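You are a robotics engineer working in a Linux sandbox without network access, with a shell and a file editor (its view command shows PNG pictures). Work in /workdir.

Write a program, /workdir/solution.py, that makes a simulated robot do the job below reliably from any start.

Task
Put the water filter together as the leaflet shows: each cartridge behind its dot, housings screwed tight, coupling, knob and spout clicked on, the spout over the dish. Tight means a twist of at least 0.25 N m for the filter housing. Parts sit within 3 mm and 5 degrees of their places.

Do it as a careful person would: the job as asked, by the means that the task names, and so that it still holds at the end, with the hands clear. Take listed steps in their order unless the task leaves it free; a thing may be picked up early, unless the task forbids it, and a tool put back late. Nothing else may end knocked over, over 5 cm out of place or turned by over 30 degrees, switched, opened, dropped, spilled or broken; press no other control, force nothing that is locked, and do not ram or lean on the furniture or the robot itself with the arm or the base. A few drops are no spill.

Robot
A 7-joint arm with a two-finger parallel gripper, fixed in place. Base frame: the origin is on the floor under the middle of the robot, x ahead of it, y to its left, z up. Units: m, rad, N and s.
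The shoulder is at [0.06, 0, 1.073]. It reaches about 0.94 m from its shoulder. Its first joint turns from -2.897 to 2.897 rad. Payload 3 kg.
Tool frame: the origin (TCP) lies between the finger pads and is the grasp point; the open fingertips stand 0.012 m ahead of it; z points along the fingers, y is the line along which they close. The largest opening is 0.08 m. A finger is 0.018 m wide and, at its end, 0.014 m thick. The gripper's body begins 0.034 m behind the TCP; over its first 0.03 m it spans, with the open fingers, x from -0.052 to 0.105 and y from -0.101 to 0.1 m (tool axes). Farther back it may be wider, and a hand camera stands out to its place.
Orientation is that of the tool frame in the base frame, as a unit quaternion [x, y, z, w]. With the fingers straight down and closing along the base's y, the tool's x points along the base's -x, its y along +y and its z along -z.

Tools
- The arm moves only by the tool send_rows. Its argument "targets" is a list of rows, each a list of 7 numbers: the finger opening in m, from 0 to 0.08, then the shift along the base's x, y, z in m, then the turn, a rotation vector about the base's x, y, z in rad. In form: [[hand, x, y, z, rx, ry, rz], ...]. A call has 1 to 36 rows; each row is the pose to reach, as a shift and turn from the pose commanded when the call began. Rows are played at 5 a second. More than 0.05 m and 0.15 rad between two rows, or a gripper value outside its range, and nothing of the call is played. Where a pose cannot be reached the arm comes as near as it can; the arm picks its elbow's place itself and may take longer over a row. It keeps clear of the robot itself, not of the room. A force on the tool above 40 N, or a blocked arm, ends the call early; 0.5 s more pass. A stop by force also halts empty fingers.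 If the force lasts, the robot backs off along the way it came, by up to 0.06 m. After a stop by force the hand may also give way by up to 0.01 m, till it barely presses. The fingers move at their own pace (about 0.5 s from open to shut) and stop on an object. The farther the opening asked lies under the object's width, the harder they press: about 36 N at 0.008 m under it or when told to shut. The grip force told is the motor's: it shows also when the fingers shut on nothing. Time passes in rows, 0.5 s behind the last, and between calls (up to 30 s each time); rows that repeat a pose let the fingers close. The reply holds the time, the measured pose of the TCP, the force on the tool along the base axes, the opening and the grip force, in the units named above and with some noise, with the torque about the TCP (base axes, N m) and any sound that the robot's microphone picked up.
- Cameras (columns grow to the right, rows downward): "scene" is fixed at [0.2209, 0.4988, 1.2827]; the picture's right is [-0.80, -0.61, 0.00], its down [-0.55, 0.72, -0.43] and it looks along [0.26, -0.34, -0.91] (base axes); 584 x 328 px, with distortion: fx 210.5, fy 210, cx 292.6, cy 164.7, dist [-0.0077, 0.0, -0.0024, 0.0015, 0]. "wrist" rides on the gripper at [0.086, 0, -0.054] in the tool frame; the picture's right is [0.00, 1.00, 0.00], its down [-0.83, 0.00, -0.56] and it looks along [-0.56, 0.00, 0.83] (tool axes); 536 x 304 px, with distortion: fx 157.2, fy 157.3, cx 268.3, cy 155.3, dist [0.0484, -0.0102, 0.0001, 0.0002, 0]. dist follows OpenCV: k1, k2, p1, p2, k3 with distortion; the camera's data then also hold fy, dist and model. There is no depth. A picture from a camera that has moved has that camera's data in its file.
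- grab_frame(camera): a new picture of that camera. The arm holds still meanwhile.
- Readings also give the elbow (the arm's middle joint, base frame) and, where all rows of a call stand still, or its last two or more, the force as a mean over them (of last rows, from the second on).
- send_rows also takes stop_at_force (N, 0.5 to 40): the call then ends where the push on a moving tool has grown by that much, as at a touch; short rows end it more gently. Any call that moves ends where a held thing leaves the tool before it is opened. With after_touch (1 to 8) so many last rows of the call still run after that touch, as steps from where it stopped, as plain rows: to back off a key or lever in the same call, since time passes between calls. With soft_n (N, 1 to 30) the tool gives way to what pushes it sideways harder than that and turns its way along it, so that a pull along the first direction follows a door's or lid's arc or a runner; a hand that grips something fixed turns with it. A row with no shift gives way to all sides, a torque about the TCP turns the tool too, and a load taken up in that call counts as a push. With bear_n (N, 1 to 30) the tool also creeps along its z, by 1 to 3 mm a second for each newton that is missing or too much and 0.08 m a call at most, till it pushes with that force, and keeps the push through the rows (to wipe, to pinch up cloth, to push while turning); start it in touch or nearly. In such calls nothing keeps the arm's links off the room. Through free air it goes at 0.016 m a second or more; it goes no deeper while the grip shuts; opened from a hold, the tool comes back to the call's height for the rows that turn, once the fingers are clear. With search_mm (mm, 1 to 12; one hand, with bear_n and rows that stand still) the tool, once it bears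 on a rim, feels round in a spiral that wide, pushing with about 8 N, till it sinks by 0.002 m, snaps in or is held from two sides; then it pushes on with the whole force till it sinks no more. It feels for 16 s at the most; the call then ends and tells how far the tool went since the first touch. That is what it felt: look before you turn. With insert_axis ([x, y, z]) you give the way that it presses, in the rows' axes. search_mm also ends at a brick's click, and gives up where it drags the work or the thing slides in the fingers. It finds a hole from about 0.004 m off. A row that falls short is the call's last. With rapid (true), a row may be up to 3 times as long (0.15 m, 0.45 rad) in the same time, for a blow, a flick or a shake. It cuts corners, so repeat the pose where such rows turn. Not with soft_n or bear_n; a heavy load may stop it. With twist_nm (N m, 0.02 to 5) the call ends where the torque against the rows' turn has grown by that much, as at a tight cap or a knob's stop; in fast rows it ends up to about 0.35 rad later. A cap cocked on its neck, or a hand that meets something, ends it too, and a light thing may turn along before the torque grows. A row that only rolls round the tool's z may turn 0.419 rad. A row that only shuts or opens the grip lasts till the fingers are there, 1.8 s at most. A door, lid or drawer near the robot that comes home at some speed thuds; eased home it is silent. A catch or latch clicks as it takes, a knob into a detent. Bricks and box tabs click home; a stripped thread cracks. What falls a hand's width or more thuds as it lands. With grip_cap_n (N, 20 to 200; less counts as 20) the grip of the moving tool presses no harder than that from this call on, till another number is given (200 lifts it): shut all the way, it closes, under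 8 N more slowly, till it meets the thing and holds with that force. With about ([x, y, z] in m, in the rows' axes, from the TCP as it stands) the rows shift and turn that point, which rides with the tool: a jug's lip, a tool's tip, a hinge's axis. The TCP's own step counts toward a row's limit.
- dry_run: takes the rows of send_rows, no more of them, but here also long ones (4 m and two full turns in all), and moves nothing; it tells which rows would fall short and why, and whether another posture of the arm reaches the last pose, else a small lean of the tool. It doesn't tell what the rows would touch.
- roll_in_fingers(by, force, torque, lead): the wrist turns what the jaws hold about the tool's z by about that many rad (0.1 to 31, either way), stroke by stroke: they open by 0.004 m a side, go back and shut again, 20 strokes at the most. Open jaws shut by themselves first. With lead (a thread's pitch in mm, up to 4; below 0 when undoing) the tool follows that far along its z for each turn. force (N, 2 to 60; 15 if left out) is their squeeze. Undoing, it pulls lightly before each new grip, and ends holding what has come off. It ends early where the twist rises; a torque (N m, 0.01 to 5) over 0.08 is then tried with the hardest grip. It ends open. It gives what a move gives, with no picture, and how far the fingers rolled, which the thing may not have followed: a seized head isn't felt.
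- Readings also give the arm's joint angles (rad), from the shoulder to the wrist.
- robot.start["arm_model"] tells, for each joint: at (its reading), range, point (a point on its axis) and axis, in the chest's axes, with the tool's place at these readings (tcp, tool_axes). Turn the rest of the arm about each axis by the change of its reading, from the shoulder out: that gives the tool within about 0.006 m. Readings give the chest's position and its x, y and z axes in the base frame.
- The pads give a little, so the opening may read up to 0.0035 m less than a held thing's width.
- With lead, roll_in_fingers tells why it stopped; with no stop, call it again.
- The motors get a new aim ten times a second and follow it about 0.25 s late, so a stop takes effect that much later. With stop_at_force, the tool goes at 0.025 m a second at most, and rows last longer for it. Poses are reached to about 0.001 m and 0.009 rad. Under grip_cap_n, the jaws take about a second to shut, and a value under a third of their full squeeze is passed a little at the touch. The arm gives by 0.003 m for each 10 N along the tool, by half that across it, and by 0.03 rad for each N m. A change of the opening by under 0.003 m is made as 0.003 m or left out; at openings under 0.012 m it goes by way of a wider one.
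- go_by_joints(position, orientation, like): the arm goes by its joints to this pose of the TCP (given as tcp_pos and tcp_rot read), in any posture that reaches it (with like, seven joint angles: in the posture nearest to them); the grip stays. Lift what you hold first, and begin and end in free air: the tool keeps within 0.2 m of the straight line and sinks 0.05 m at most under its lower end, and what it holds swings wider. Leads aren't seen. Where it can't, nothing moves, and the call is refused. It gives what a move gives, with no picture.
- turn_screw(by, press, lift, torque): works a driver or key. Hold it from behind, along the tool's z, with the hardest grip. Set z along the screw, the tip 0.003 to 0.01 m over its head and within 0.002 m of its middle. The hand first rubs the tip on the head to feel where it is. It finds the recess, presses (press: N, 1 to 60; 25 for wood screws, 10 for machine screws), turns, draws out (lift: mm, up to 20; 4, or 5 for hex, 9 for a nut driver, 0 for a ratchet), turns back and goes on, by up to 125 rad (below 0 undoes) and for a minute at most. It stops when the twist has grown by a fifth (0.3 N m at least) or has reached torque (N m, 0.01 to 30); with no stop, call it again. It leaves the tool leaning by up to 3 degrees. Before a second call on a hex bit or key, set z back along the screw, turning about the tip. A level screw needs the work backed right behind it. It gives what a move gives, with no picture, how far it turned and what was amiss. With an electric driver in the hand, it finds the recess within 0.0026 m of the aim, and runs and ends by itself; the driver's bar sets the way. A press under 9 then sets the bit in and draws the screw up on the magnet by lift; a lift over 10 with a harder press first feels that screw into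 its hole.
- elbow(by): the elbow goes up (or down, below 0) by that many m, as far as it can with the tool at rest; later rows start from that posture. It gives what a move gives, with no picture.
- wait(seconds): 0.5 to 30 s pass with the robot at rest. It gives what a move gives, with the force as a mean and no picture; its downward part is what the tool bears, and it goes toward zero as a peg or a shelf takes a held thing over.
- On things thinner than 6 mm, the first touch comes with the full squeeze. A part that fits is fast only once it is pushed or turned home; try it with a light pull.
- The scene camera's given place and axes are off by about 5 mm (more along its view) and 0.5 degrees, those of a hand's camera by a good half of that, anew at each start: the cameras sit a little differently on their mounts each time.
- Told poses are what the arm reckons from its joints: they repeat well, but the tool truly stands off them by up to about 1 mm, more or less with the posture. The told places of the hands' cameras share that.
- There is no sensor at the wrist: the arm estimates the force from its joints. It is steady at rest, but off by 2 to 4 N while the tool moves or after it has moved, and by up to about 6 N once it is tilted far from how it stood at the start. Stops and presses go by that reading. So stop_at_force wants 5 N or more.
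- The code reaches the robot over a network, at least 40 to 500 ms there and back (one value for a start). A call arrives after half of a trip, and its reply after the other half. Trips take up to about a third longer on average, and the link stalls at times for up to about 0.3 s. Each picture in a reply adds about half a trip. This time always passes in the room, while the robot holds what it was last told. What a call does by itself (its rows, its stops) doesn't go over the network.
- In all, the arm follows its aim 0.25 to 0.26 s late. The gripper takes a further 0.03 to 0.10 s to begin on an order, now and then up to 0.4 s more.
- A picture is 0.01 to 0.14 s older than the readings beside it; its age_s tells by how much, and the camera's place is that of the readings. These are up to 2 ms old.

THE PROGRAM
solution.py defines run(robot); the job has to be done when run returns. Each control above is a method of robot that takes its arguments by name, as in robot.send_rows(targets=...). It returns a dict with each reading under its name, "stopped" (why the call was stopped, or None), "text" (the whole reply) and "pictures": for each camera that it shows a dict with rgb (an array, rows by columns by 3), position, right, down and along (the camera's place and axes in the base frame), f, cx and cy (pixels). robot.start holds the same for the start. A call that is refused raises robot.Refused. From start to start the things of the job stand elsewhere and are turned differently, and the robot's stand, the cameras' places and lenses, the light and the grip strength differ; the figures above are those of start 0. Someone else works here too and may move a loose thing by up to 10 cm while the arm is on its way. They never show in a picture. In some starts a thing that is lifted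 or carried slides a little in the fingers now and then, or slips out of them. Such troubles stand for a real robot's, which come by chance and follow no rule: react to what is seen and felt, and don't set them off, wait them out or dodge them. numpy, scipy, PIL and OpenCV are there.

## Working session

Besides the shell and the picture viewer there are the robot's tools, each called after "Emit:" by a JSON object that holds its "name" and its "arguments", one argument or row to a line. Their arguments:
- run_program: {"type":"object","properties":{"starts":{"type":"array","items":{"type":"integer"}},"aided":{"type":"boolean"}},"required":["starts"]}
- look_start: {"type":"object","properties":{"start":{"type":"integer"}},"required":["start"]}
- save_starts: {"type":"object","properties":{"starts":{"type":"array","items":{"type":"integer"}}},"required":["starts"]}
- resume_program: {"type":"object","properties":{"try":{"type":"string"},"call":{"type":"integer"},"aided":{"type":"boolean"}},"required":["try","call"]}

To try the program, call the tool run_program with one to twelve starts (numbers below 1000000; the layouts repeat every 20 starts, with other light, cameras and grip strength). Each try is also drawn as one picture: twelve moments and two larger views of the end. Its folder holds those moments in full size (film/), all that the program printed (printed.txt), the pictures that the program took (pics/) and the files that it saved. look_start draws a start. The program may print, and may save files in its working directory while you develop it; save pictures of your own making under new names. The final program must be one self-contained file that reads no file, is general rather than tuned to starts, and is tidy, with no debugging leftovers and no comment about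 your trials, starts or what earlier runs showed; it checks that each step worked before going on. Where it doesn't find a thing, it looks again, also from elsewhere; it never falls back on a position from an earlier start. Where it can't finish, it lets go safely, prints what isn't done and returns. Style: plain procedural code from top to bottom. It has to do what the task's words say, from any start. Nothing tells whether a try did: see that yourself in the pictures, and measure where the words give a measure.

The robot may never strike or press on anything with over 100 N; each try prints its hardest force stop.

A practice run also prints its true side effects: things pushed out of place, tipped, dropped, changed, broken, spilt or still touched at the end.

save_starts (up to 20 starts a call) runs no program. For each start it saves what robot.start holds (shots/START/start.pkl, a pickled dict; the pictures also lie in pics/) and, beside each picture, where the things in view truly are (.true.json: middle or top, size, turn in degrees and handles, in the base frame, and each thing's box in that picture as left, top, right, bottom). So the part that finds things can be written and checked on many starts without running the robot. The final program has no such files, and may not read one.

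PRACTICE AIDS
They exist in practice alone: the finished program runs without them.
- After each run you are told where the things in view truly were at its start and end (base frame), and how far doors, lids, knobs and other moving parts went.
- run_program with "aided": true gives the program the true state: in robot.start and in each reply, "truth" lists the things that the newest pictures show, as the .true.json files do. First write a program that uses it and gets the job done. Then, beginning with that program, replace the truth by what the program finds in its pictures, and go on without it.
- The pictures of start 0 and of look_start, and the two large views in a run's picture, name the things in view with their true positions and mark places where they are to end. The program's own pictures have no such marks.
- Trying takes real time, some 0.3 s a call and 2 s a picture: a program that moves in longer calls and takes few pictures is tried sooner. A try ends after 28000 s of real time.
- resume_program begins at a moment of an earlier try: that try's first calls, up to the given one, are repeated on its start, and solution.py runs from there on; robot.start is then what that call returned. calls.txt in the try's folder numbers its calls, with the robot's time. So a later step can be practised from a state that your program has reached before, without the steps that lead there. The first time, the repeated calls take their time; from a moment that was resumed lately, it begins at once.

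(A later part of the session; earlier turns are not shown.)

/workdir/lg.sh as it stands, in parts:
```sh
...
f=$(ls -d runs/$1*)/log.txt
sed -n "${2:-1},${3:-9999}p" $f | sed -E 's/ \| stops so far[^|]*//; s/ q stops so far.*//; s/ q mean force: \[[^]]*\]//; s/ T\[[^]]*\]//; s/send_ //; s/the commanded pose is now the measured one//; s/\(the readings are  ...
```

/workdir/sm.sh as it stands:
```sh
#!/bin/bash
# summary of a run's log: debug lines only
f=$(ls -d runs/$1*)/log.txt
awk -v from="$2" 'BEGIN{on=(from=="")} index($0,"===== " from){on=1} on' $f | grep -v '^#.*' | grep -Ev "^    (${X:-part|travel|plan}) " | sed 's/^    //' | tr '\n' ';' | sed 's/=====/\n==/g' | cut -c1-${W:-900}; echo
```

Emit:
{"name": "run_program", "arguments": {
  "starts": [0,3,7,14,11,9],
  "aided": true
}}

```text
start 0: the program ran to its end; ended at 520 s after 234 calls; force stops 0; side effects: none; picture: runs/026_start0/film.png
truly, at the start (base frame, m): water filter base middle [0.464, 0.142, 0.744], turned -86.0 degrees; housing seal middle [0.297, 0.552, 0.734], turned -2.0 degrees; sediment cartridge middle [0.371, 0.384, 0.775], turned -2.0 degrees; cartridge cap middle [0.318, -0.104, 0.733], turned -5.0 degrees; housing seal middle [0.294, 0.467, 0.734], turned -2.0 degrees; carbon cartridge middle [0.376, 0.544, 0.775], turned -2.0 degrees; cartridge cap middle [0.312, -0.174, 0.733], turned -5.0 degrees; housing seal middle [0.291, 0.382, 0.734], turned -2.0 degrees; ceramic cartridge middle [0.374, 0.464, 0.775], turned -2.0 degrees; cartridge cap middle [0.306, -0.243, 0.733], turned -5.0 degrees; drip dish middle [0.392, -0.12, 0.733], turned -5.0 degrees; drip grille middle [0.382, -0.24, 0.736], turned -5.0 degrees; filter housing middle [0.457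, 0.546, 0.79], turned -2.0 degrees; filter housing middle [0.453, 0.461, 0.79], turned -2.0 degrees; filter housing middle [0.45, 0.376, 0.79], turned -2.0 degrees; inlet coupling middle [0.471, -0.112, 0.738], turned -5.0 degrees
truly, at the end (base frame, m): water filter base middle [0.464, 0.142, 0.744], turned -86.0 degrees; housing seal middle [0.49, 0.238, 0.752], turned -5.0 degrees; sediment cartridge middle [0.49, 0.237, 0.801], turned -20.0 degrees; cartridge cap middle [0.491, 0.237, 0.851], turned 21.0 degrees; housing seal middle [0.294, 0.467, 0.734], turned -2.0 degrees; carbon cartridge middle [0.376, 0.544, 0.775], turned -2.0 degrees; cartridge cap middle [0.311, -0.174, 0.733], turned -5.0 degrees; housing seal middle [0.291, 0.382, 0.734], turned -2.0 degrees; ceramic cartridge middle [0.374, 0.464, 0.775], turned -2.0 degrees; cartridge cap middle [0.305, -0.244, 0.733], turned -5.0 degrees; drip dish middle [0.392, -0.121, 0.733], turned -5.0 degrees; drip grille middle [0.381, -0.241, 0.736], turned -5.0 degrees; filter housing middle [0.49, 0.237, 0.82], turned 27.0 degrees; filter housing middle [0.453, 0.461, 0.79], turned -2.0 degrees; filter housing middle [0.45, 0.376, 0.79], turned -2.0 degrees; inlet coupling middle [0.471, -0.113, 0.738], turned -5.0 degrees
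seal 1: the seal 1 doesn't sit in its place
seal 1: the seal 1 isn't to be found
seal 1: the seal 1 isn't to be found
Not done: seal 1

start 3: the program ran to its end; ended at 532 s after 301 calls; force stops 0; side effects: none; picture: runs/026_start3/film.png
truly, at the start (base frame, m): water filter base middle [0.396, 0.464, 0.744], turned -40.0 degrees; housing seal middle [0.0, 0.636, 0.734], turned 45.0 degrees; sediment cartridge middle [0.173, 0.576, 0.775], turned 45.0 degrees; cartridge cap middle [0.485, 0.14, 0.733], turned 47.0 degrees; housing seal middle [0.06, 0.576, 0.734], turned 45.0 degrees; carbon cartridge middle [0.06, 0.689, 0.775], turned 45.0 degrees; cartridge cap middle [0.535, 0.092, 0.733], turned 47.0 degrees; housing seal middle [0.12, 0.516, 0.734], turned 45.0 degrees; ceramic cartridge middle [0.117, 0.633, 0.775], turned 45.0 degrees; cartridge cap middle [0.586, 0.044, 0.733], turned 47.0 degrees; drip dish middle [0.544, 0.188, 0.733], turned 47.0 degrees; drip grille middle [0.631, 0.106, 0.736], turned 47.0 degrees; filter housing middle [0.113, 0.75, 0.79], turned 45.0 degrees; filter housing middle [0.173, 0.689, 0.79], turned 45.0 degrees; filter housing middle [0.233, 0.629, 0.79], turned 45.0 degrees; inlet coupling middle [0.587, 0.255, 0.738], turned 47.0 degrees
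truly, at the end (base frame, m): water filter base middle [0.396, 0.464, 0.744], turned -40.0 degrees; housing seal middle [0.0, 0.636, 0.734], turned 45.0 degrees; sediment cartridge middle [0.173, 0.576, 0.775], turned 45.0 degrees; cartridge cap middle [0.485, 0.14, 0.733], turned 47.0 degrees; housing seal middle [0.407, 0.497, 0.752], turned 42.0 degrees; carbon cartridge middle [0.407, 0.498, 0.801], turned 82.0 degrees; cartridge cap middle [0.408, 0.498, 0.851], turned 57.0 degrees; housing seal middle [0.12, 0.516, 0.734], turned 45.0 degrees; ceramic cartridge middle [0.117, 0.633, 0.775], turned 45.0 degrees; cartridge cap middle [0.586, 0.044, 0.733], turned 47.0 degrees; drip dish middle [0.544, 0.188, 0.733], turned 47.0 degrees; drip grille middle [0.631, 0.106, 0.736], turned 47.0 degrees; filter housing middle [0.113, 0.75, 0.79], turned 45.0 degrees; filter housing middle [0.406, 0.498, 0.82], turned -171.0 degrees; filter housing middle [0.233, 0.629, 0.79], turned 45.0 degrees; inlet coupling middle [0.587, 0.255, 0.738], turned 47.0 degrees
seal 2: the seal 2 doesn't sit in its place
seal 2: the seal 2 isn't to be found
seal 2: the seal 2 isn't to be found
carbon: the part doesn't go into its seat
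spout: the spout doesn't sit in its place
spout: the spout isn't to be found
spout: the spout isn't to be found
Not done: seal 2, spout

start 7: the program ran to its end; ended at 608 s after 348 calls; force stops 0; side effects: none; picture: runs/026_start7/film.png
truly, at the start (base frame, m): water filter base middle [0.404, 0.243, 0.744], turned -94.0 degrees; housing seal middle [0.247, 0.666, 0.734], turned -1.0 degrees; sediment cartridge middle [0.324, 0.5, 0.775], turned -1.0 degrees; cartridge cap middle [0.242, -0.033, 0.733], turned 6.0 degrees; housing seal middle [0.246, 0.581, 0.734], turned -1.0 degrees; carbon cartridge middle [0.327, 0.66, 0.775], turned -1.0 degrees; cartridge cap middle [0.25, -0.103, 0.733], turned 6.0 degrees; housing seal middle [0.244, 0.496, 0.734], turned -1.0 degrees; ceramic cartridge middle [0.326, 0.58, 0.775], turned -1.0 degrees; cartridge cap middle [0.258, -0.172, 0.733], turned 6.0 degrees; drip dish middle [0.319, -0.035, 0.733], turned 6.0 degrees; drip grille middle [0.332, -0.154, 0.736], turned 6.0 degrees; filter housing middle [0.407, 0.664, 0.79], turned -1.0 degrees; filter housing middle [0.405, 0.579, 0.79], turned -1.0 degrees; filter housing middle [0.404, 0.494, 0.79], turned -1.0 degrees; inlet coupling middle [0.395, -0.011, 0.738], turned 6.0 degrees
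truly, at the end (base frame, m): water filter base middle [0.404, 0.241, 0.744], turned -94.0 degrees; housing seal middle [0.247, 0.666, 0.734], turned -1.0 degrees; sediment cartridge middle [0.324, 0.5, 0.775], turned -1.0 degrees; cartridge cap middle [0.242, -0.033, 0.733], turned 6.0 degrees; housing seal middle [0.246, 0.581, 0.734], turned -1.0 degrees; carbon cartridge middle [0.327, 0.66, 0.775], turned -1.0 degrees; cartridge cap middle [0.25, -0.103, 0.733], turned 6.0 degrees; housing seal middle [0.433, 0.172, 0.752], turned 7.0 degrees; ceramic cartridge middle [0.432, 0.171, 0.801], turned -1.0 degrees; cartridge cap middle [0.432, 0.171, 0.851], turned -19.0 degrees; drip dish middle [0.319, -0.035, 0.733], turned 6.0 degrees; drip grille middle [0.332, -0.154, 0.736], turned 6.0 degrees; filter housing middle [0.407, 0.664, 0.79], turned -1.0 degrees; filter housing middle [0.405, 0.579, 0.79], turned -1.0 degrees; filter housing middle [0.432, 0.172, 0.82], turned 44.0 degrees; inlet coupling middle [0.395, -0.011, 0.738], turned 6.0 degrees
seal 3: the seal 3 doesn't sit in its place
seal 3: the seal 3 isn't to be found
seal 3: the seal 3 isn't to be found
housing 1: the housing 1 doesn't sit in its place
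housing 1: the housing 1 doesn't stay in view
housing 1: the housing 1 doesn't stay in view
Not done: seal 3, housing 1

start 14: the program ran to its end; ended at 647 s after 360 calls; force stops 0; side effects: none; picture: runs/026_start14/film.png
truly, at the start (base frame, m): water filter base middle [0.547, 0.14, 0.744], turned -90.0 degrees; housing seal middle [0.342, 0.582, 0.734], turned 3.0 degrees; sediment cartridge middle [0.429, 0.42, 0.775], turned 3.0 degrees; cartridge cap middle [0.371, -0.119, 0.733], turned -12.0 degrees; housing seal middle [0.346, 0.497, 0.734], turned 3.0 degrees; carbon cartridge middle [0.422, 0.58, 0.775], turned 3.0 degrees; cartridge cap middle [0.356, -0.187, 0.733], turned -12.0 degrees; housing seal middle [0.35, 0.412, 0.734], turned 3.0 degrees; ceramic cartridge middle [0.426, 0.5, 0.775], turned 3.0 degrees; cartridge cap middle [0.341, -0.255, 0.733], turned -12.0 degrees; drip dish middle [0.443, -0.145, 0.733], turned -12.0 degrees; drip grille middle [0.417, -0.262, 0.736], turned -12.0 degrees; filter housing middle [0.502, 0.589, 0.79], turned 3.0 degrees; filter housing middle [0.506, 0.504, 0.79], turned 3.0 degrees; filter housing middle [0.509, 0.419, 0.79], turned 3.0 degrees; inlet coupling middle [0.523, -0.147, 0.738], turned -12.0 degrees
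truly, at the end (base frame, m): water filter base middle [0.542, 0.141, 0.744], turned -88.0 degrees; housing seal middle [0.342, 0.582, 0.734], turned 3.0 degrees; sediment cartridge middle [0.429, 0.42, 0.775], turned 3.0 degrees; cartridge cap middle [0.37, -0.118, 0.733], turned -12.0 degrees; housing seal middle [0.575, 0.154, 0.752], turned -8.0 degrees; carbon cartridge middle [0.417, 0.583, 0.775], turned 17.0 degrees; cartridge cap middle [0.576, 0.152, 0.759], turned 7.0 degrees; housing seal middle [0.35, 0.412, 0.734], turned 3.0 degrees; ceramic cartridge middle [0.426, 0.5, 0.775], turned 3.0 degrees; cartridge cap middle [0.34, -0.255, 0.733], turned -12.0 degrees; drip dish middle [0.443, -0.145, 0.733], turned -12.0 degrees; drip grille middle [0.417, -0.262, 0.736], turned -12.0 degrees; filter housing middle [0.502, 0.589, 0.79], turned 3.0 degrees; filter housing middle [0.574, 0.155, 0.82], turned -156.0 degrees; filter housing middle [0.509, 0.419, 0.79], turned 3.0 degrees; inlet coupling middle [0.522, -0.147, 0.738], turned -12.0 degrees
seal 2: the seal 2 doesn't sit in its place
seal 2: the seal 2 isn't to be found
seal 2: the seal 2 isn't to be found
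carbon: the part doesn't go into its seat
carbon: the part doesn't go into its seat
carbon: the part doesn't go into its seat
cap 2: the cap 2 doesn't sit in its place
cap 2: the cap 2 isn't to be found
cap 2: the cap 2 isn't to be found
Not done: seal 2, carbon, cap 2

start 11: the program ran to its end; ended at 448 s after 248 calls; force stops 0; side effects: none; picture: runs/026_start11/film.png
truly, at the start (base frame, m): water filter base middle [0.436, 0.255, 0.744], turned -94.0 degrees; housing seal middle [0.249, 0.664, 0.734], turned 3.0 degrees; sediment cartridge middle [0.339, 0.504, 0.775], turned 3.0 degrees; cartridge cap middle [0.232, -0.012, 0.733], turned 2.0 degrees; housing seal middle [0.254, 0.579, 0.734], turned 3.0 degrees; carbon cartridge middle [0.329, 0.664, 0.775], turned 3.0 degrees; cartridge cap middle [0.234, -0.082, 0.733], turned 2.0 degrees; housing seal middle [0.259, 0.494, 0.734], turned 3.0 degrees; ceramic cartridge middle [0.334, 0.584, 0.775], turned 3.0 degrees; cartridge cap middle [0.237, -0.152, 0.733], turned 2.0 degrees; drip dish middle [0.309, -0.02, 0.733], turned 2.0 degrees; drip grille middle [0.312, -0.14, 0.736], turned 2.0 degrees; filter housing middle [0.408, 0.673, 0.79], turned 3.0 degrees; filter housing middle [0.414, 0.589, 0.79], turned 3.0 degrees; filter housing middle [0.419, 0.504, 0.79], turned 3.0 degrees; inlet coupling middle [0.386, -0.002, 0.738], turned 2.0 degrees
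truly, at the end (base frame, m): water filter base middle [0.438, 0.254, 0.744], turned -94.0 degrees; housing seal middle [0.249, 0.664, 0.734], turned 3.0 degrees; sediment cartridge middle [0.339, 0.504, 0.775], turned 3.0 degrees; cartridge cap middle [0.232, -0.012, 0.733], turned 2.0 degrees; housing seal middle [0.254, 0.579, 0.734], turned 3.0 degrees; carbon cartridge middle [0.329, 0.664, 0.775], turned 3.0 degrees; cartridge cap middle [0.234, -0.082, 0.733], turned 2.0 degrees; housing seal middle [0.259, 0.494, 0.734], turned 3.0 degrees; ceramic cartridge middle [0.334, 0.584, 0.775], turned 3.0 degrees; cartridge cap middle [0.236, -0.152, 0.733], turned 2.0 degrees; drip dish middle [0.383, 0.129, 0.737], turned 62.0 degrees; drip grille middle [0.383, 0.129, 0.746], turned -122.0 degrees; filter housing middle [0.419, 0.504, 0.79], turned 3.0 degrees; inlet coupling middle [0.481, 0.394, 0.764], turned 41.0 degrees; tap knob middle [0.439, 0.125, 0.762], turned -98.0 degrees; tap spout middle [0.437, 0.127, 0.839], turned -96.0 degrees
dish: the arm stopped: the arm was blocked (hand on something outside); the commanded pose is now the measured one
The water filter is put together.

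start 9: the program ran to its end; ended at 501 s after 378 calls; force stops 0; side effects: none; picture: runs/026_start9/film.png
truly, at the start (base frame, m): water filter base middle [0.579, 0.298, 0.744], turned -102.0 degrees; housing seal middle [0.4, 0.7, 0.734], turned 0.0 degrees; sediment cartridge middle [0.48, 0.535, 0.775], turned 0.0 degrees; cartridge cap middle [0.401, 0.047, 0.733], turned -5.0 degrees; housing seal middle [0.4, 0.615, 0.734], turned 0.0 degrees; carbon cartridge middle [0.48, 0.695, 0.775], turned 0.0 degrees; cartridge cap middle [0.395, -0.023, 0.733], turned -5.0 degrees; housing seal middle [0.4, 0.53, 0.734], turned 0.0 degrees; ceramic cartridge middle [0.48, 0.615, 0.775], turned 0.0 degrees; cartridge cap middle [0.39, -0.093, 0.733], turned -5.0 degrees; drip dish middle [0.476, 0.031, 0.733], turned -5.0 degrees; drip grille middle [0.466, -0.089, 0.736], turned -5.0 degrees; filter housing middle [0.56, 0.7, 0.79], turned 0.0 degrees; filter housing middle [0.56, 0.615, 0.79], turned 0.0 degrees; filter housing middle [0.56, 0.53, 0.79], turned 0.0 degrees; inlet coupling middle [0.555, 0.04, 0.738], turned -5.0 degrees
truly, at the end (base frame, m): water filter base middle [0.579, 0.298, 0.744], turned -102.0 degrees; housing seal middle [0.629, 0.383, 0.762], turned -14.0 degrees; sediment cartridge middle [0.48, 0.535, 0.775], turned 0.0 degrees; cartridge cap middle [0.401, 0.047, 0.733], turned -5.0 degrees; housing seal middle [0.613, 0.304, 0.762], turned 10.0 degrees; carbon cartridge middle [0.48, 0.695, 0.775], turned 0.0 degrees; cartridge cap middle [0.395, -0.023, 0.733], turned -5.0 degrees; housing seal middle [0.596, 0.227, 0.763], turned -8.0 degrees; ceramic cartridge middle [0.48, 0.615,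 0.775], turned 0.0 degrees; cartridge cap middle [0.39, -0.093, 0.733], turned -5.0 degrees; drip dish middle [0.476, 0.031, 0.733], turned -5.0 degrees; drip grille middle [0.466, -0.089, 0.736], turned -5.0 degrees; filter housing middle [0.56, 0.7, 0.79], turned 0.0 degrees; filter housing middle [0.56, 0.615, 0.79], turned 0.0 degrees; filter housing middle [0.56, 0.53, 0.79], turned 0.0 degrees; inlet coupling middle [0.555, 0.04, 0.738], turned -5.0 degrees
seal 1: the seal 1 doesn't sit in its place
seal 1: the seal 1 isn't to be found
seal 1: the seal 1 isn't to be found
seal 2: the seal 2 doesn't sit in its place
seal 2: the seal 2 isn't to be found
seal 2: the seal 2 isn't to be found
seal 3: the seal 3 doesn't sit in its place
seal 3: the seal 3 isn't to be found
seal 3: the seal 3 isn't to be found
Not done: seal 1, seal 2, seal 3
```

```bash
cd /workdir; for s in 0 3 14; do echo "### $s"; W=1300 X="part|travel|plan|base|SEARCHED" ./sm.sh 026_start$s seal | sed 's/\[-\?0.0, -\?0.0, -\?0.0\] //g'; done
```

```text
### 0

== seal 1;grip [-0.1, 0.3, 0.0] 0.57 0.44 T[-1.8,-1.4,0.2]0;held [0.0, 0.0, 0.1] 0.72 0.48 0.46 T[-0.8,-2.0,-0.4]0;held [-0.0, -0.1, -0.2] 0.45 0.44 0.45 T[-1.4,-1.7,0.6]3;miss [0.6, 1.0, -26.4] [0.0, 0.0, -0.0];seal gap 18.99;over seat seal 1 [0.0, 0.0, 6.4] 0.38 0.18;TROUBLE the seal 1 doesn't sit in its place;
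== seal 1;TROUBLE the seal 1 isn't to be found;
== seal 1;TROUBLE the seal 1 isn't to be found;
== sediment;grip [-0.5, 0.4, 0.1] 0.6 0.28 T[1.8,-1.9,-0.4]0;held [0.0, 0.2, -0.1] [0.001, 0.001, -0.0] 0.65 0.29 0.29 T[1.3,-2.1,0.3]1;held [0.4, -0.2, 0.0] [0.002, 0.005, -0.0] 0.65 0.37 0.36 T[0.5,-1.5,-0.8]0;miss [-0.1, 0.3, -21.3] [0.002, -0.001, 0.0];gap -0.07638;over seat sediment [-0.0, -0.3, -0.7] 0.8 0.45;
== cap 1;grip [-0.1, 0.9, -0.0] 1 0.44 T[-1.2,-1.0,-0.2]0;held [0.0, 0.1, -0.1] 1 0.48 0.48 T[-0.7,-2.2,-0.0]0;held 1 0.45 0.46 T[-1.4,-1.7,0.3]0;bearer [0.3, 0.1, -0.0];miss [0.2, -0.8, -17.5] [-0.001, -0.002, 0.0];gap 0.6189;gap after push 0.4204 False;over seat cap 1 [0.1, -0.3, 0.8] 0.88 0.68;
== housing 3;grip [0.3, 0.1, 0.0] 0.59 0.33 T[1.0,-2.3,-0.5]1;held [0.2, -0.2, -0.4] [0.001, 0.002, 0.0] 0.64 0.33 0.34 T[-0.4,-1.6,0.4]1;held [-0.2, 0.0, 0.3] [0.001, -0.001, 0.0] 0.69 0.3 0.31 T[-1.1,-2.1,-0.3]1;miss [0.9, 0.4, -112.7] [0.003, 0.0, -0.0];held [0.6, -0.2, -0.3] [0.001, 0.004, 0.0] 0.61 0.3 0.31 T[-0.8,-1.9,0.3]1;miss [-0.6, 0.5, -26.3] [-0.001, 0.003, 0.0];gap 17.14;held [0.5, -0.1, 0.2] [0.001, 0.004, -0.0] 0.58 0.31 0.33 T[-0.6,-2.1,-0.3]1;miss [1.5, -0.7, -25.7] [0.001, -0.012, 0.0];held [0.3, -0.1, -0.4] [0.001, 0.003, -0.0] 0.61 0.31 0.31 T[-0.6,-1.6,-0.0]1;miss [0.1, 0.1, -27.0] [0.004, -0.002, 0.0];gap 17.36;gap after search 14.27;held [-1.1, -0.3, -0.4] [0.002, -0.008, -0.0] 0.61 0.31 0.29 T[-0.5,-1.7,-0.4]1;miss [3.1, 3.0, -22.7] [0.003, -0.002, 0.0];held [0.1, -0.1, -0.0] [0.001, 0.001, -0.0] 0.67 0.32 0.32 T[-1.5,-1.3,0.2]1;miss [-0.3, -1.0, -26.2] [-0.001, 0.004, 0.0];gap 12.25;screwed [0.6885, 1.5404, 13.9503];screwed [3.218, 0.6822, 10.5673];twist 0 stopped in row 3: the torque grew by the amount asked; the commanded pose is now the measured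 one;over seat housing 3 [0.1, -0.0, -0.1] 0.65 0.45;
== spout;grip [0.7, 0.7, 0.0] [0.0, -0.005, 0.0] 0.7 0.35 ;held [0.1, 0.8, -0.1] [-0.002, 0.001, -0.0] 0.63 0.36 0.37 ;held [0.1, 0.9, -0.0] [-0.003, 0.001, -0.0] 0.72 0.4 0.42 ;miss [-0.6, 0.2, -24.0] [0.006, -0.001, -0.013];gap 1.467;gap after push 0.06765 True;over seat spout [0.0, -0.4, -1.8] 0.55 0.54;

### 3

== seal 2;grip [-1.0, 0.4, 0.2] 0.8 0.45 T[-1.4,-0.3,-0.7]0;held [-0.0, 0.2, -0.2] 0.66 0.5 0.5 T[-1.3,-0.4,-0.3]0;held [0.0, -0.1, 0.2] 0.97 0.45 0.45 T[-1.1,-1.1,-0.1]0;miss [0.1, -0.3, -26.8] [-0.0, 0.001, 0.0];seal gap 19.26;over seat seal 2 [-0.0, 0.0, 6.4] 0.61 0.2;TROUBLE the seal 2 doesn't sit in its place;
== seal 2;TROUBLE the seal 2 isn't to be found;
== seal 2;TROUBLE the seal 2 isn't to be found;
== carbon;grip [-0.7, 0.1, 0.1] 0.94 0.5 T[-0.3,0.1,-0.1]0;held [0.4, 0.0, 0.0] [-0.0, 0.005, 0.0] 0.81 0.47 0.5 T[-0.8,-0.5,-0.4]0;held 0.89 0.49 0.44 T[-0.8,-0.7,-0.4]0;miss [0.8, -0.6, -21.5] [0.001, -0.008, 0.0];gap 10.12;held [-0.1, -0.0, 0.0] [0.0, -0.001, -0.0] 0.95 0.5 0.45 T[-1.3,-0.7,-0.0]1;miss [0.3, -0.5, -23.7] [-0.002, 0.005, 0.0];gap 11.12;gap after search 3.314;held [-1.2, 0.3, 0.1] [-0.002, -0.016, 0.0] 0.94 0.5 0.51 T[-1.5,-0.2,-0.4]1;miss [-0.9, 0.3, -22.3] [-0.011, 0.008, 0.0];gap 12.25;gap after search 6.054;TROUBLE the part doesn't go into its seat;
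== carbon;held [0.1, -0.1, -0.1] [-0.0, 0.002, 0.0] 0.78 0.47 0.53 T[-0.4,-0.8,0.5]0;held [-0.1, -0.1, 0.0] [0.0, -0.001, -0.0] 0.93 0.5 0.42 T[-0.9,-0.9,-0.2]1;miss [1.0, 0.3, -21.6] [0.001, -0.009, 0.0];gap 12.01;held 0.93 0.51 0.44 T[-0.2,-0.8,-0.2]0;miss [-1.1, -0.0, -22.7] [-0.001, 0.004, 0.0];gap -0.2916;over seat carbon [0.0, 0.1, 0.2] 0.7 0.53;
== cap 2;grip 1 0.41 T[-1.6,-0.8,-0.3]0;held [-0.0, -0.1, -0.1] 0.95 0.44 0.46 T[-1.1,-0.9,0.1]1;held 1 0.45 0.46 T[-1.1,-1.2,-0.1]1;bearer [0.2, 0.4, -0.0];miss [1.3, 1.0, -17.9] [-0.005, 0.002, 0.0];held 1 0.45 0.46 T[-0.8,-0.5,0.4]1;bearer [0.3, 0.4, -0.0];miss [-0.1, 0.9, -18.4] [-0.005, 0.002, 0.0];gap -0.201;gap after push -0.101 False;over seat cap 2 [0.2, -0.1, 0.8] 0.39 0.51;
== housing 2;grip [-0.2, -0.9, -0.0] 0.63 0.31 T[-0.9,-1.1,-0.7]0;held [0.6, 0.1, 0.2] [0.0, 0.005, -0.0] 0.64 0.32 0.32 T[-1.7,-0.9,-0.5]0;held [0.3, 0.1, -0.2] [-0.0, 0.003, 0.0] 0.63 0.27 0.3 T[-2.4,-0.9,-0.5]0;miss [0.8, -0.0, -112.5] [0.003, -0.004, 0.0];held [-0.1, -0.0, 0.5] [0.001, -0.001, -0.0] 0.53 0.3 0.26 T[-1.7,-1.1,-1.4]1;miss [-0.6, -0.8, -25.6] [-0.004, 0.003, 0.0];gap 16.79;held [0.8, -0.1, -2.3] [0.001, 0.006, -0.0] 0.59 0.3 0.32 T[-2.3,-0.8,1.1]0;miss [1.0, 1.1, -28.1] [0.008, -0.002, 0.0];held [0.3, -0.1, -0.2] [0.001, 0.003, -0.0] 0.54 0.3 0.31 T[-1.9,-0.0,1.5]0;miss [-0.2, -0.0, -26.5] [0.006, 0.0, -0.0];gap 18.15;gap after search 9.145;screwed [-2.5129, 3.6112, 4.7005];screwed [0.8321, 3.8777, 4.1661];twist 0.18 stopped in row 4: the torque grew by the amount asked; the commanded pose is now the measured one;over seat housing 2 [-0.1, -0.1, 0.4] 0.65 0.46;
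== spout;grip [0.3, -1.0, -0.0] [0.001, -0.003, -0.0] 0.34 0.29 ;held [0.5, 0.2, 11.1] [-0.001, 0.002, 0.0] 0.28 0.3 0.33 ;held [0.3, -1.0, -0.1] [0.002, 0.002, -0.0] 0.46 0.31 0.35 ;held [0.2, -0.3, 7.1] 0.46 0.32 0.36 ;miss [2.8, 0.9, -17.2] [-0.001, -0.005, 0.0];held [0.4, -0.0, 2.7] [-0.0, 0.002, 0.0] 0.5 0.35 0.36 ;miss [0.4, 0.5, -21.4] [0.001, 0.005, 0.005];gap -4.104;gap after push -4.383 False;over seat spout [-0.0, 0.0, -0.1] 0.13 0.18;TROUBLE the spout doesn't sit in its place;
== spout;TROUBLE the spout isn't to be found;
== spout;TROUBLE the spout isn't to be found;

### 14

== seal 2;grip [-0.0, 0.6, 0.0] 0.71 0.45 T[-2.1,-0.5,0.6]0;held [-0.0, 0.1, -0.1] 0.66 0.5 0.51 T[-2.0,-0.6,0.7]0;held [0.0, -0.1, 0.2] 0.81 0.46 0.46 T[-1.6,-0.5,-0.2]0;miss [-0.0, -0.4, -27.5] [-0.003, 0.007, 0.0];seal gap 19.41;over seat seal 2 [-0.0, -0.0, 6.4] 0.46 0.24;TROUBLE the seal 2 doesn't sit in its place;
== seal 2;TROUBLE the seal 2 isn't to be found;
== seal 2;TROUBLE the seal 2 isn't to be found;
== carbon;grip [-0.2, -0.2, 0.0] 0.85 0.49 T[-0.3,0.1,0.3]0;held [0.3, 0.0, -0.0] [-0.002, 0.004, 0.0] 0.83 0.47 0.48 T[-0.3,0.0,-0.6]0;held [0.1, 0.0, -0.0] [-0.001, 0.001, 0.0] 0.88 0.48 0.49 T[-0.6,-0.7,0.5]0;miss [0.4, 0.0, -22.3] [-0.002, -0.004, 0.0];gap 12.95;held [0.1, 0.0, -0.0] [-0.001, 0.001, 0.0] 0.89 0.49 0.49 T[-0.4,-0.0,-0.1]0;miss [-0.5, -0.1, -21.8] [0.001, 0.003, -0.0];gap 13.32;gap after search 6.622;held [0.4, -0.2, -0.2] [0.001, 0.005, -0.0] 0.84 0.48 0.49 T[-0.2,-0.1,-0.0]1;miss [-2.0, -1.4, -18.9] [-0.008, 0.007, 0.0];held [0.1, -0.0, 0.0] [0.0, 0.001, -0.0] 0.92 0.48 0.48 T[-0.2,-0.3,-0.5]0;miss [0.7, -0.2, -21.5] [-0.002, -0.006, 0.0];gap 12.81;gap after search 5.535;TROUBLE the part doesn't go into its seat;
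== carbon;held [-8.4, 0.4, 0.1] [-0.001, -0.104, 0.0] 0.51 0.37 0.5 T[1.4,-0.3,0.9]3;held [-0.1, 0.2, 0.0] [-0.0, -0.001, 0.0] 0.55 0.45 0.5 T[1.5,-1.1,0.8]3;miss [-11.0, -0.3, -24.3] [0.0, 0.105, -0.0];held [-0.0, -0.1, -0.0] 0.51 0.48 0.49 T[1.6,-0.4,0.7]3;miss [-0.7, 0.3, -21.8] [-0.0, 0.001, 0.0];gap 18.04;held [0.1, 0.1, -0.1] [-0.0, 0.002, 0.0] 0.47 0.46 0.49 T[1.9,-0.3,0.7]4;miss [0.1, 0.6, -22.9] [0.004, -0.005, 0.0];gap 18.05;gap after search 7.544;held [0.9, 0.1, -0.4] [-0.0, 0.012, 0.0] 0.52 0.46 0.41 T[2.1,-1.0,0.7]5;miss [-7.4, 0.4, -18.8] [0.005, -0.018, 0.0];held [0.2, 0.1, 0.0] [-0.0, 0.002, 0.0] 0.53 0.45 0.49 T[2.0,-0.6,0.5]3;miss [-0.2, 0.4, -22.6] [0.004, 0.001, -0.0];gap 18.13;gap after search 12.56;TROUBLE the part doesn't go into its seat;
== carbon;held [0.1, -0.1, 0.1] [-0.001, 0.001, 0.0] 0.52 0.5 0.52 T[0.6,-1.0,-0.1]2;held [-0.2, -0.0, 0.0] [-0.0, -0.002, 0.0] 0.43 0.46 0.5 T[1.7,-1.1,0.6]2;miss [-0.3, -0.1, -22.8] [-0.003, 0.0, 0.0];gap 17.77;held [-0.4, -0.3, -0.1] [0.0, -0.005, -0.0] 0.49 0.47 0.5 T[1.5,-0.6,0.8]2;miss [-0.3, 0.4, -22.9] [-0.003, 0.006, 0.0];gap 17.65;gap after search 12.26;held [-0.1, -0.4, -0.3] 0.57 0.49 0.44 T[2.1,0.5,0.8]3;miss [-6.6, 0.5, -21.9] [-0.014, 0.008, 0.0];held [-0.0, -0.2, 0.0] [0.0, -0.001, -0.0] 0.62 0.48 0.41 T[1.8,-0.3,0.9]3;miss [0.1, 0.9, -22.0] [0.007, 0.0, -0.0];gap 17.86;gap after search 12.58;TROUBLE the part doesn't go into its seat;
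== cap 2;grip [0.5, -0.1, -0.0] 1 0.43 T[-1.0,-0.1,-0.1]0;held 0.95 0.44 0.46 T[-1.1,0.0,0.0]0;held 1 0.46 0.47 T[-1.0,-0.9,0.4]0;miss [-0.5, -0.1, -18.3] [0.001, 0.001, -0.0];gap -5.575;gap after push -37.27 False;over seat cap 2 [-0.0, 0.1, 6.7] 0.25 0.06;TROUBLE the cap 2 doesn't sit in its place;
== cap 2;TROUBLE the cap 2 isn't to be found;
== cap 2;TROUBLE the cap 2 isn't to be found;
== housing 2;grip [0.2, -0.2, 0.0] 0.63 0.32 T[-1.1,-1.5,-0.6]0;held [0.0, -0.3, -0.2] [0.001, 0.0, 0.0] 0.63 0.28 0.29 T[-0.6,0.0,-0.4]0;held [0.3, 0.1, 0.1] [-0.0, 0.002, -0.0] 0.65 0.28 0.28 T[-0.7,0.0,-0.4]0;miss [0.6, 1.3, -113.6] [0.005, -0.001, 0.0];held [0.0, 0.1, -0.1] 0.62 0.28 0.24 T[-1.6,-0.4,-0.1]0;miss [-0.1, -0.5, -112.9] [-0.003, 0.001, 0.0];held [-0.0, -0.1, 0.3] [0.001, -0.0, 0.0] 0.77 0.38 0.38 T[-1.7,-0.3,-0.3]0;miss [-0.5, -0.7, -25.6] [-0.002, -0.004, 0.0];gap 12.09;screwed [0.0896, -0.1567, 7.6871];screwed [0.7972, 0.2406, 6.1828];twist 0.02 stopped in row 3: the torque grew by the amount asked; the commanded pose is now the measured one;over seat housing 2 [-0.4, -0.1, 0.1] 0.51 0.39;
== spout;grip [2.4, -0.9, -0.1] [0.001, 0.006, -0.0] 0.7 0.35 ;held [-0.8, 0.0, -1.8] [0.0, -0.005, -0.0] 0.72 0.37 0.38 ;held [0.2, -0.0, 2.5] [0.001, 0.001, -0.0] 0.81 0.41 0.41 ;miss [2.2, 0.5, -23.0] [0.001, -0.004, 0.013];held [-0.3, -0.0, 0.2] [0.001, -0.002, -0.0] 0.84 0.42 0.42 ;miss [1.0, 0.4, -23.3] [0.0, -0.006, 0.007];gap 0.5992;gap after push -0.4869 True;over seat spout [-0.0, -0.0, 4.9] 0.64 0.6;pressed spout -3.1;over seat spout [0.0, -0.1, 0.1] 0.69 0.58;
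```

```bash
cd /workdir && f(){ grep -n "===== $2" runs/026_start$1/log.txt | head -1 | cut -d: -f1; }; g(){ a=$(f $1 "$2"); sed -n "$a,\$p" runs/026_start$1/log.txt | awk 'NR>1 && /=====/{exit} {print}' | grep -E -B1 "^    gap|screwed|twist" | grep -v '^--' | sed -E 's/send_ //; s/ \| stops so far[^|]*//; s/the force on the tool changed.*//; s/mean force[^|]*//' | cut -c1-330; }; g 3 carbon; g 14 carbon; g 0 "housing 3"; g 3 "housing 2"; g 7 "housing 1"; g 7 ceramic
```

```text
#114 {'stop_at_force': 10} t163 p[0.405, 0.4959, 0.834] F[1.9, 1.2, -3.7] T[0.01, 0.03, -0.06] w0.0347 q stopped in row 6: 
    gap 10.12
#119 {'stop_at_force': 10} t169 p[0.4059, 0.4959, 0.835] F[1.1, 0.8, -2.2] T[0.06, 0.21, -0.01] w0.0347 q stopped in row 6: 
    gap 11.12
#120 {'bear_n': 10, 'search_mm': 3} t182 p[0.406, 0.4939, 0.8272] F[-0.7, 0.2, 0.0] T[-0.02, 0.09, 0.01] w0.0347 q | the tool went since the first touch: [-0.0001, -0.0023, -0.0081] | stopped in row 30: it sank and bears again, or is held from two sides; the commanded pose is now the measured one
    gap after search 3.314
#125 {'stop_at_force': 10} t189 p[0.4062, 0.4953, 0.836] F[1.8, 1.1, -2.3] T[-0.06, 0.01, -0.01] w0.0344 q stopped in row 5: 
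    gap 12.25
#126 {'bear_n': 10, 'search_mm': 3} t198 p[0.4068, 0.4989, 0.8298] F[1.0, 0.5, -0.4] T[-0.1, 0.28, 0.05] w0.0344 q | the tool went since the first touch: [0.0005, 0.0031, -0.006] | stopped in row 30: it sank and bears again, or is held from two sides; the commanded pose is now the measured one
    gap after search 6.054
#116 {'stop_at_force': 10} t165 p[0.5786, 0.154, 0.8368] F[0.1, 0.4, 0.6] T[-0.02, -0.01, 0.33] w0.0342 q stopped in row 5: 
    gap 12.95
#121 {'stop_at_force': 10} t171 p[0.5781, 0.154, 0.8372] F[2.0, 0.2, 0.1] T[-0.04, -0.05, 0.11] w0.0342 q stopped in row 5: 
    gap 13.32
#122 {'bear_n': 10, 'search_mm': 3} t188 p[0.5794, 0.1548, 0.8305] F[-4.7, -3.5, 7.5] T[-0.12, -0.1, 0.17] w0.0342 q | the tool went since the first touch: [0.0013, 0.0008, -0.0067]
    gap after search 6.622
#131 {'stop_at_force': 10} t198 p[0.5784, 0.1555, 0.8366] F[0.8, -0.9, 0.4] T[0.2, -0.02, 0.33] w0.0342 q stopped in row 5: 
    gap 12.81
#132 {'bear_n': 10, 'search_mm': 3} t215 p[0.5766, 0.1568, 0.8293] F[1.7, -4.3, 8.7] T[-0.33, -0.1, 0.11] w0.0342 q | the tool went since the first touch: [-0.0023, 0.0012, -0.0076]
    gap after search 5.535
#178 {'stop_at_force': 10} t305 p[0.4901, 0.238, 0.8979] F[-1.7, -0.1, 0.3] T[-0.09, -0.22, -0.09] w0.0349 q stopped in row 5: 
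    gap 17.14
#187 {'stop_at_force': 10} t317 p[0.4902, 0.2378, 0.898] F[-1.2, 1.6, -2.1] T[-0.28, -0.37, 0.05] w0.0349 q stopped in row 5: 
    gap 17.36
#188 {'bear_n': 10, 'search_mm': 3} t335 p[0.4878, 0.2361, 0.8949] F[-0.3, 0.6, 5.1] T[-0.22, -0.37, -0.01] w0.0349 q | the tool went since the first touch: [-0.0023, -0.0026, -0.0029]
    gap after search 14.27
#197 {'stop_at_force': 10} t347 p[0.4904, 0.2381, 0.8924] F[-1.5, 0.8, -3.0] T[-0.07, -0.15, -0.1] w0.0349 q stopped in row 6: 
    gap 12.25
#198 roll_ {'by': 20, 'force': 25, 'torque': 0.42, 'lead': 3} t413 p[0.49, 0.2383, 0.8941] F[-1.8, -0.9, -1.5] T[0.08, -0.2, -0.01] w0.054 q[0.4, 0.1, 0.1, 2.4, -0.0, 0.6, 1.8] | fingers rolled: 17.104 | strokes: 6
    screwed [0.6885, 1.5404, 13.9503]
#199 roll_ {'by': 20, 'force': 25, 'torque': 0.42, 'lead': 3} t460 p[0.4902, 0.2379, 0.8907] F[-1.1, 1.4, -0.5] T[0.0, -0.15, -0.06] w0.054 q[0.1, 0.1, 0.4, 2.4, -0.1, 0.6, -1.6] | fingers rolled: 6.72 | strokes: 5 | stopped: the twist at the wrist rose to the torque asked for
    screwed [3.218, 0.6822, 10.5673]
#200  t462 p[0.4902, 0.2379, 0.8907] F[-1.3, 1.4, -0.6] T[-0.08, -0.22, -0.07] w0.0348 q 
#201 {'twist_nm': 0.33} t463 p[0.4902, 0.2379, 0.8907] F[-1.3, 1.4, -0.5] T[-0.09, -0.26, -0.07] w0.0348 q stopped in row 3: the torque grew by the amount asked; the commanded pose is now the measured one
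    twist 0 stopped in row 3: the torque grew by the amount asked; the commanded pose is now the measured one
#211 {'stop_at_force': 10} t310 p[0.4054, 0.4958, 0.8993] F[0.4, 1.6, -0.8] T[-0.05, 0.38, -0.05] w0.035 q stopped in row 5: 
    gap 16.79
#220 {'stop_at_force': 10} t320 p[0.4058, 0.4961, 0.8982] F[0.5, -0.6, 0.4] T[-0.01, 0.15, 0.03] w0.035 q stopped in row 5: 
    gap 18.15
#221 {'bear_n': 10, 'search_mm': 3} t337 p[0.4051, 0.4967, 0.8892] F[5.7, -5.5, 5.7] T[0.0, -0.06, 0.04] w0.035 q | the tool went since the first touch: [-0.0003, -0.0002, -0.0085]
    gap after search 9.145
#222 roll_ {'by': 20, 'force': 25, 'torque': 0.42, 'lead': 3} t398 p[0.4061, 0.4975, 0.8847] F[0.6, -0.7, -1.5] T[0.11, 0.06, -0.02] w0.0542 q[1.5, 0.5, -0.6, 2.0, 0.4, 0.8, 2.1] | fingers rolled: 14.835 | strokes: 6
    screwed [-2.5129, 3.6112, 4.7005]
#223 roll_ {'by': 20, 'force': 25, 'torque': 0.42, 'lead': 3} t421 p[0.4059, 0.4977, 0.8842] F[1.0, 0.4, 0.3] T[-0.03, 0.02, -0.02] w0.0536 q[0.9, 0.4, 0.1, 2.0, -0.0, 0.7, -0.8] | fingers rolled: 0.716 | strokes: 2 | stopped: the twist at the wrist rose to the torque asked for
    screwed [0.8321, 3.8777, 4.1661]
#224  t423 p[0.4059, 0.4977, 0.8842] F[1.0, 0.1, 0.3] T[0.04, 0.08, 0.04] w0.0353 q 
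#225 {'twist_nm': 0.33} t424 p[0.4059, 0.4977, 0.8842] F[0.8, -0.5, 1.8] T[-0.03, 0.45, 0.22] w0.0353 q stopped in row 4: the torque grew by the amount asked; the commanded pose is now the measured one
    twist 0.18 stopped in row 4: the torque grew by the amount asked; the commanded pose is now the measured one
#207 {'stop_at_force': 10} t295 p[0.4334, 0.173, 0.8986] F[1.0, 0.3, -0.3] T[0.14, -0.21, -0.08] w0.0348 q stopped in row 5: 
    gap 16.36
#216 {'stop_at_force': 10} t305 p[0.4336, 0.1716, 0.895] F[1.1, 0.0, -0.1] T[0.14, 0.03, -0.03] w0.0348 q stopped in row 6: 
    gap 12.77
#217 roll_ {'by': 20, 'force': 25, 'torque': 0.42, 'lead': 3} t374 p[0.4321, 0.173, 0.8855] F[0.2, 0.0, -0.4] T[0.07, -0.07, -0.03] w0.0542 q[0.2, -0.0, 0.2, 2.7, 0.0, 0.5, 1.7] | fingers rolled: 16.93 | strokes: 6
    screwed [-1.0726, 1.3129, 3.2716]
#218 roll_ {'by': 20, 'force': 25, 'torque': 0.42, 'lead': 3} t395 p[0.4318, 0.1726, 0.8852] F[-0.4, 0.2, -0.1] T[-0.02, 0.0, -0.08] w0.0542 q[0.3, -0.0, 0.2, 2.7, -0.0, 0.5, -1.2] | fingers rolled: 0.192 | strokes: 2 | stopped: the twist at the wrist rose to the torque asked for
    screwed [-0.7908, -3.3016, 3.0062]
#219  t397 p[0.4319, 0.1726, 0.8852] F[0.2, 0.1, -0.2] T[-0.15, -0.17, -0.17] w0.0348 q 
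#220 {'twist_nm': 0.33} t398 p[0.4319, 0.1726, 0.8852] F[-0.3, 0.3, -0.1] T[-0.07, -0.08, -0.14] w0.0348 q stopped in row 3: the torque grew by the amount asked; the commanded pose is now the measured one
    twist 0.03 stopped in row 3: the torque grew by the amount asked; the commanded pose is now the measured one
#115 {'stop_at_force': 10} t159 p[0.432, 0.1743, 0.8369] F[0.2, 0.5, 1.8] T[0.0, 0.16, 0.12] w0.0348 q stopped in row 4: 
    gap 13.47
#120 {'stop_at_force': 10} t165 p[0.4312, 0.1738, 0.8368] F[-0.4, 1.4, 0.6] T[0.04, -0.16, 0.34] w0.0348 q stopped in row 4: 
    gap 13.38
#121 {'bear_n': 10, 'search_mm': 3} t182 p[0.435, 0.1746, 0.8295] F[-3.8, 1.4, 4.2] T[-0.06, 0.1, -0.12] w0.0348 q | the tool went since the first touch: [0.0039, 0.0009, -0.0073]
    gap after search 6.102
#134 {'stop_at_force': 10} t197 p[0.4314, 0.1723, 0.8234] F[0.8, -0.7, 1.1] T[0.1, 0.07, 0.21] w0.0346 q stopped in row 9: 
    gap 0.3307
```

```bash
cd /workdir && for s in 7 11 9; do echo "### $s"; W=800 X="part|travel|plan|base|SEARCHED|grip" ./sm.sh 026_start$s | tail -n +2 | sed 's/\[-\?0.0, -\?0.0, -\?0.0\] //g' | grep -v "isn't to be found" | grep -E "spout|housing|dish|seal 1"; done; grep -B8 -m1 TROUBLE runs/026_start11/log.txt | cut -c1-260
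```

```text
### 7
== housing 1;held [0.1, 0.1, 0.2] [-0.001, 0.001, -0.0] 0.72 0.34 0.33 T[-0.6,-0.9,-0.4]0;held [-0.2, 0.1, -0.2] [-0.0, -0.002, 0.0] 0.66 0.28 0.3 T[-0.0,-0.5,-0.1]1;miss [-1.2, 0.4, -112.9] [0.009, 0.003, -0.0];held [-0.0, -0.0, 0.1] 0.64 0.28 0.28 T[-0.3,-0.1,-0.0]0;miss [-0.3, 0.1, -113.0] [-0.003, -0.001, 0.0];held [0.3, -0.2, 0.2] [0.001, 0.003, 0.0] 0.68 0.32 0.32 T[-0.7,-0.7,-0.8]0;miss [-0.6, 1.2, -26.2] [0.006, -0.001, 0.0];held [0.1, -0.0, 0.0] [0.0, 0.001, -0.0] 0.67 0.33 0.33 T[-0.6,-0.6,-0.6]0;miss [0.1, -0.0, -25.4] [-0.002, 0.002, 0.0];gap 16.36;held [0.5, 0.1, -0.1] [0.0, 0.004, -0.0] 0.69 0.34 0.34 T[0.2,-0.6,-0.0]0;miss [1.1, -0.9, -26.0] [-0.001, -0.01, 0.0];held [0.1, -0.1, 0.1] [0.001, 0.0, -0.0] 0.7 0.33 0.34 T[-0.6,-0.2,-0.2]1;miss [-0.3, 0.7, -25.7]
== housing 1;TROUBLE the housing 1 doesn't stay in view;
== housing 1;TROUBLE the housing 1 doesn't stay in view;
== spout;held [0.5, -0.1, 1.6] [-0.0, 0.003, -0.0] 0.72 0.37 0.37 ;held [0.2, -0.1, 1.0] [0.0, 0.001, -0.0] 0.71 0.38 0.39 ;miss [0.3, 2.7, -21.5] [0.001, 0.003, 0.007];held [0.4, -0.1, 0.4] [0.0, 0.002, -0.0] 0.68 0.37 0.38 ;miss [0.1, -0.1, -23.3] [0.001, 0.006, 0.002];gap -1.48;gap after push -2.578 True;over seat spout [-0.0, 0.5, 1.4] 0.67 0.53;
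### 11
== dish;TROUBLE the arm stopped: the arm was blocked (hand on something outside); the commanded pose is now the measured one;
== dish;held [-0.0, 0.2, -0.2] 0.64 0.4 0.4 T[0.8,-0.9,-0.0]1;held [0.0, 0.2, 0.1] 0.51 0.37 0.36 T[0.8,-0.6,0.1]0;miss [2.3, -1.4, -13.3] [-0.005, 0.002, 0.0];held [-0.0, 0.0, -0.1] 0.48 0.37 0.38 T[1.3,-0.9,0.0]0;miss [-0.2, -0.2, -12.3] [-0.003, 0.001, 0.0];gap -0.4418;over seat dish [-0.1, 0.1, -0.3] 0.67 0.59;
== spout;held [-0.7, -0.7, -2.8] [0.002, -0.001, -0.0] 0.47 0.34 0.35 ;held [0.1, -0.3, 2.4] [0.001, -0.003, -0.0] 0.61 0.37 0.38 ;miss [-1.5, -1.4, -24.9] [0.0, -0.004, -0.005];held [-0.6, -0.4, 0.9] [0.002, -0.005, -0.0] 0.62 0.36 0.38 ;miss [0.8, -0.7, -23.3] [0.001, -0.007, 0.0];gap 0.5499;gap after push -0.4466 True;over seat spout [-0.0, -0.1, 13.9] 0.56 0.52;pressed spout -3.8;over seat spout [-0.0, -0.1, 7.0] 0.43 0.41;pressed spout -3.3;over seat spout [-0.2, -0.0, -2.9] 0.53 0.45;
### 9
== seal 1;held [-4.6, 0.1, 4.0] [0.0, 0.072, -0.0] 0.34 0.4 0.48 T[2.7,-1.0,-3.6]1;held [-0.0, 0.1, -0.1] 0.68 0.48 0.48 T[3.1,-0.2,-3.3]0;miss [-5.0, 1.1, -24.2] [-0.012, -0.068, 0.0];held [0.0, 0.1, 0.0] 0.66 0.48 0.49 T[3.3,-0.9,-3.6]4;miss [0.5, -0.3, -26.2] [0.001, -0.003, 0.0];seal gap 16.87;over seat seal 1 [0.0, -0.0, 1.8] 0.49 0.53;pressed seal 1 11.8;over seat seal 1 [0.0, 0.1, 3.8] 0.65 0.64;pressed seal 1 -1.1;over seat seal 1 [-0.0, 0.0, 8.6] 0.29 0.3;TROUBLE the seal 1 doesn't sit in its place;
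== spout;held [-0.5, -0.1, -1.1] [0.001, -0.003, -0.0] 0.74 0.36 0.38 ;held [0.1, -0.1, 0.7] [0.001, 0.001, -0.0] 0.82 0.43 0.44 ;miss [-1.8, 0.7, -24.3] [0.002, 0.002, 0.005];held [-0.3, -0.1, 0.7] [0.001, -0.002, -0.0] 0.76 0.41 0.4 ;miss [0.2, -0.3, -23.1] [0.001, 0.001, 0.006];gap 0.865;gap after push -0.0423 True;over seat spout [0.0, 0.2, 2.5] 0.59 0.51;pressed spout -3.1;over seat spout [-0.0, 0.1, 0.6] 0.6 0.56;
    part cap 3 [-4.9, -1.4] 0.69
    part spout [-6.9, -0.9] 0.49
    layout 11 ('knob', 'coupling', 'dish', 'grille', 'spout')
    ===== dish
    plan 7.84 [0.13, 0.0, 0.0] [1.4, 0.7, -0.8, 2.9, 1.8, 0.3, 0.6]
    travel 0 3
#40 go_by  t79 p[0.5542, -0.0745, 1.111] F[1.4, -0.7, 1.4] T[-0.12, 0.17, 0.1] w0.08 q[0.8, -0.3, -0.9, 2.2, -0.3, 1.2, 0.9] 
#41 go_by  t82 p[0.609, -0.0764, 1.1134] F[-0.4, -0.3, 2.0] T[-0.05, -0.05, 0.02] w0.08 q[1.0, -0.0, -1.2, 2.0, -0.1, 1.2, 1.0] the wrist leant on something, up to 51 N | hardest press of base, trunk or arm so far: 41 N | stops so far: 1 | stopped: the arm was
    TROUBLE the arm stopped: the arm was blocked (hand on something outside); the commanded pose is now the measured one
```

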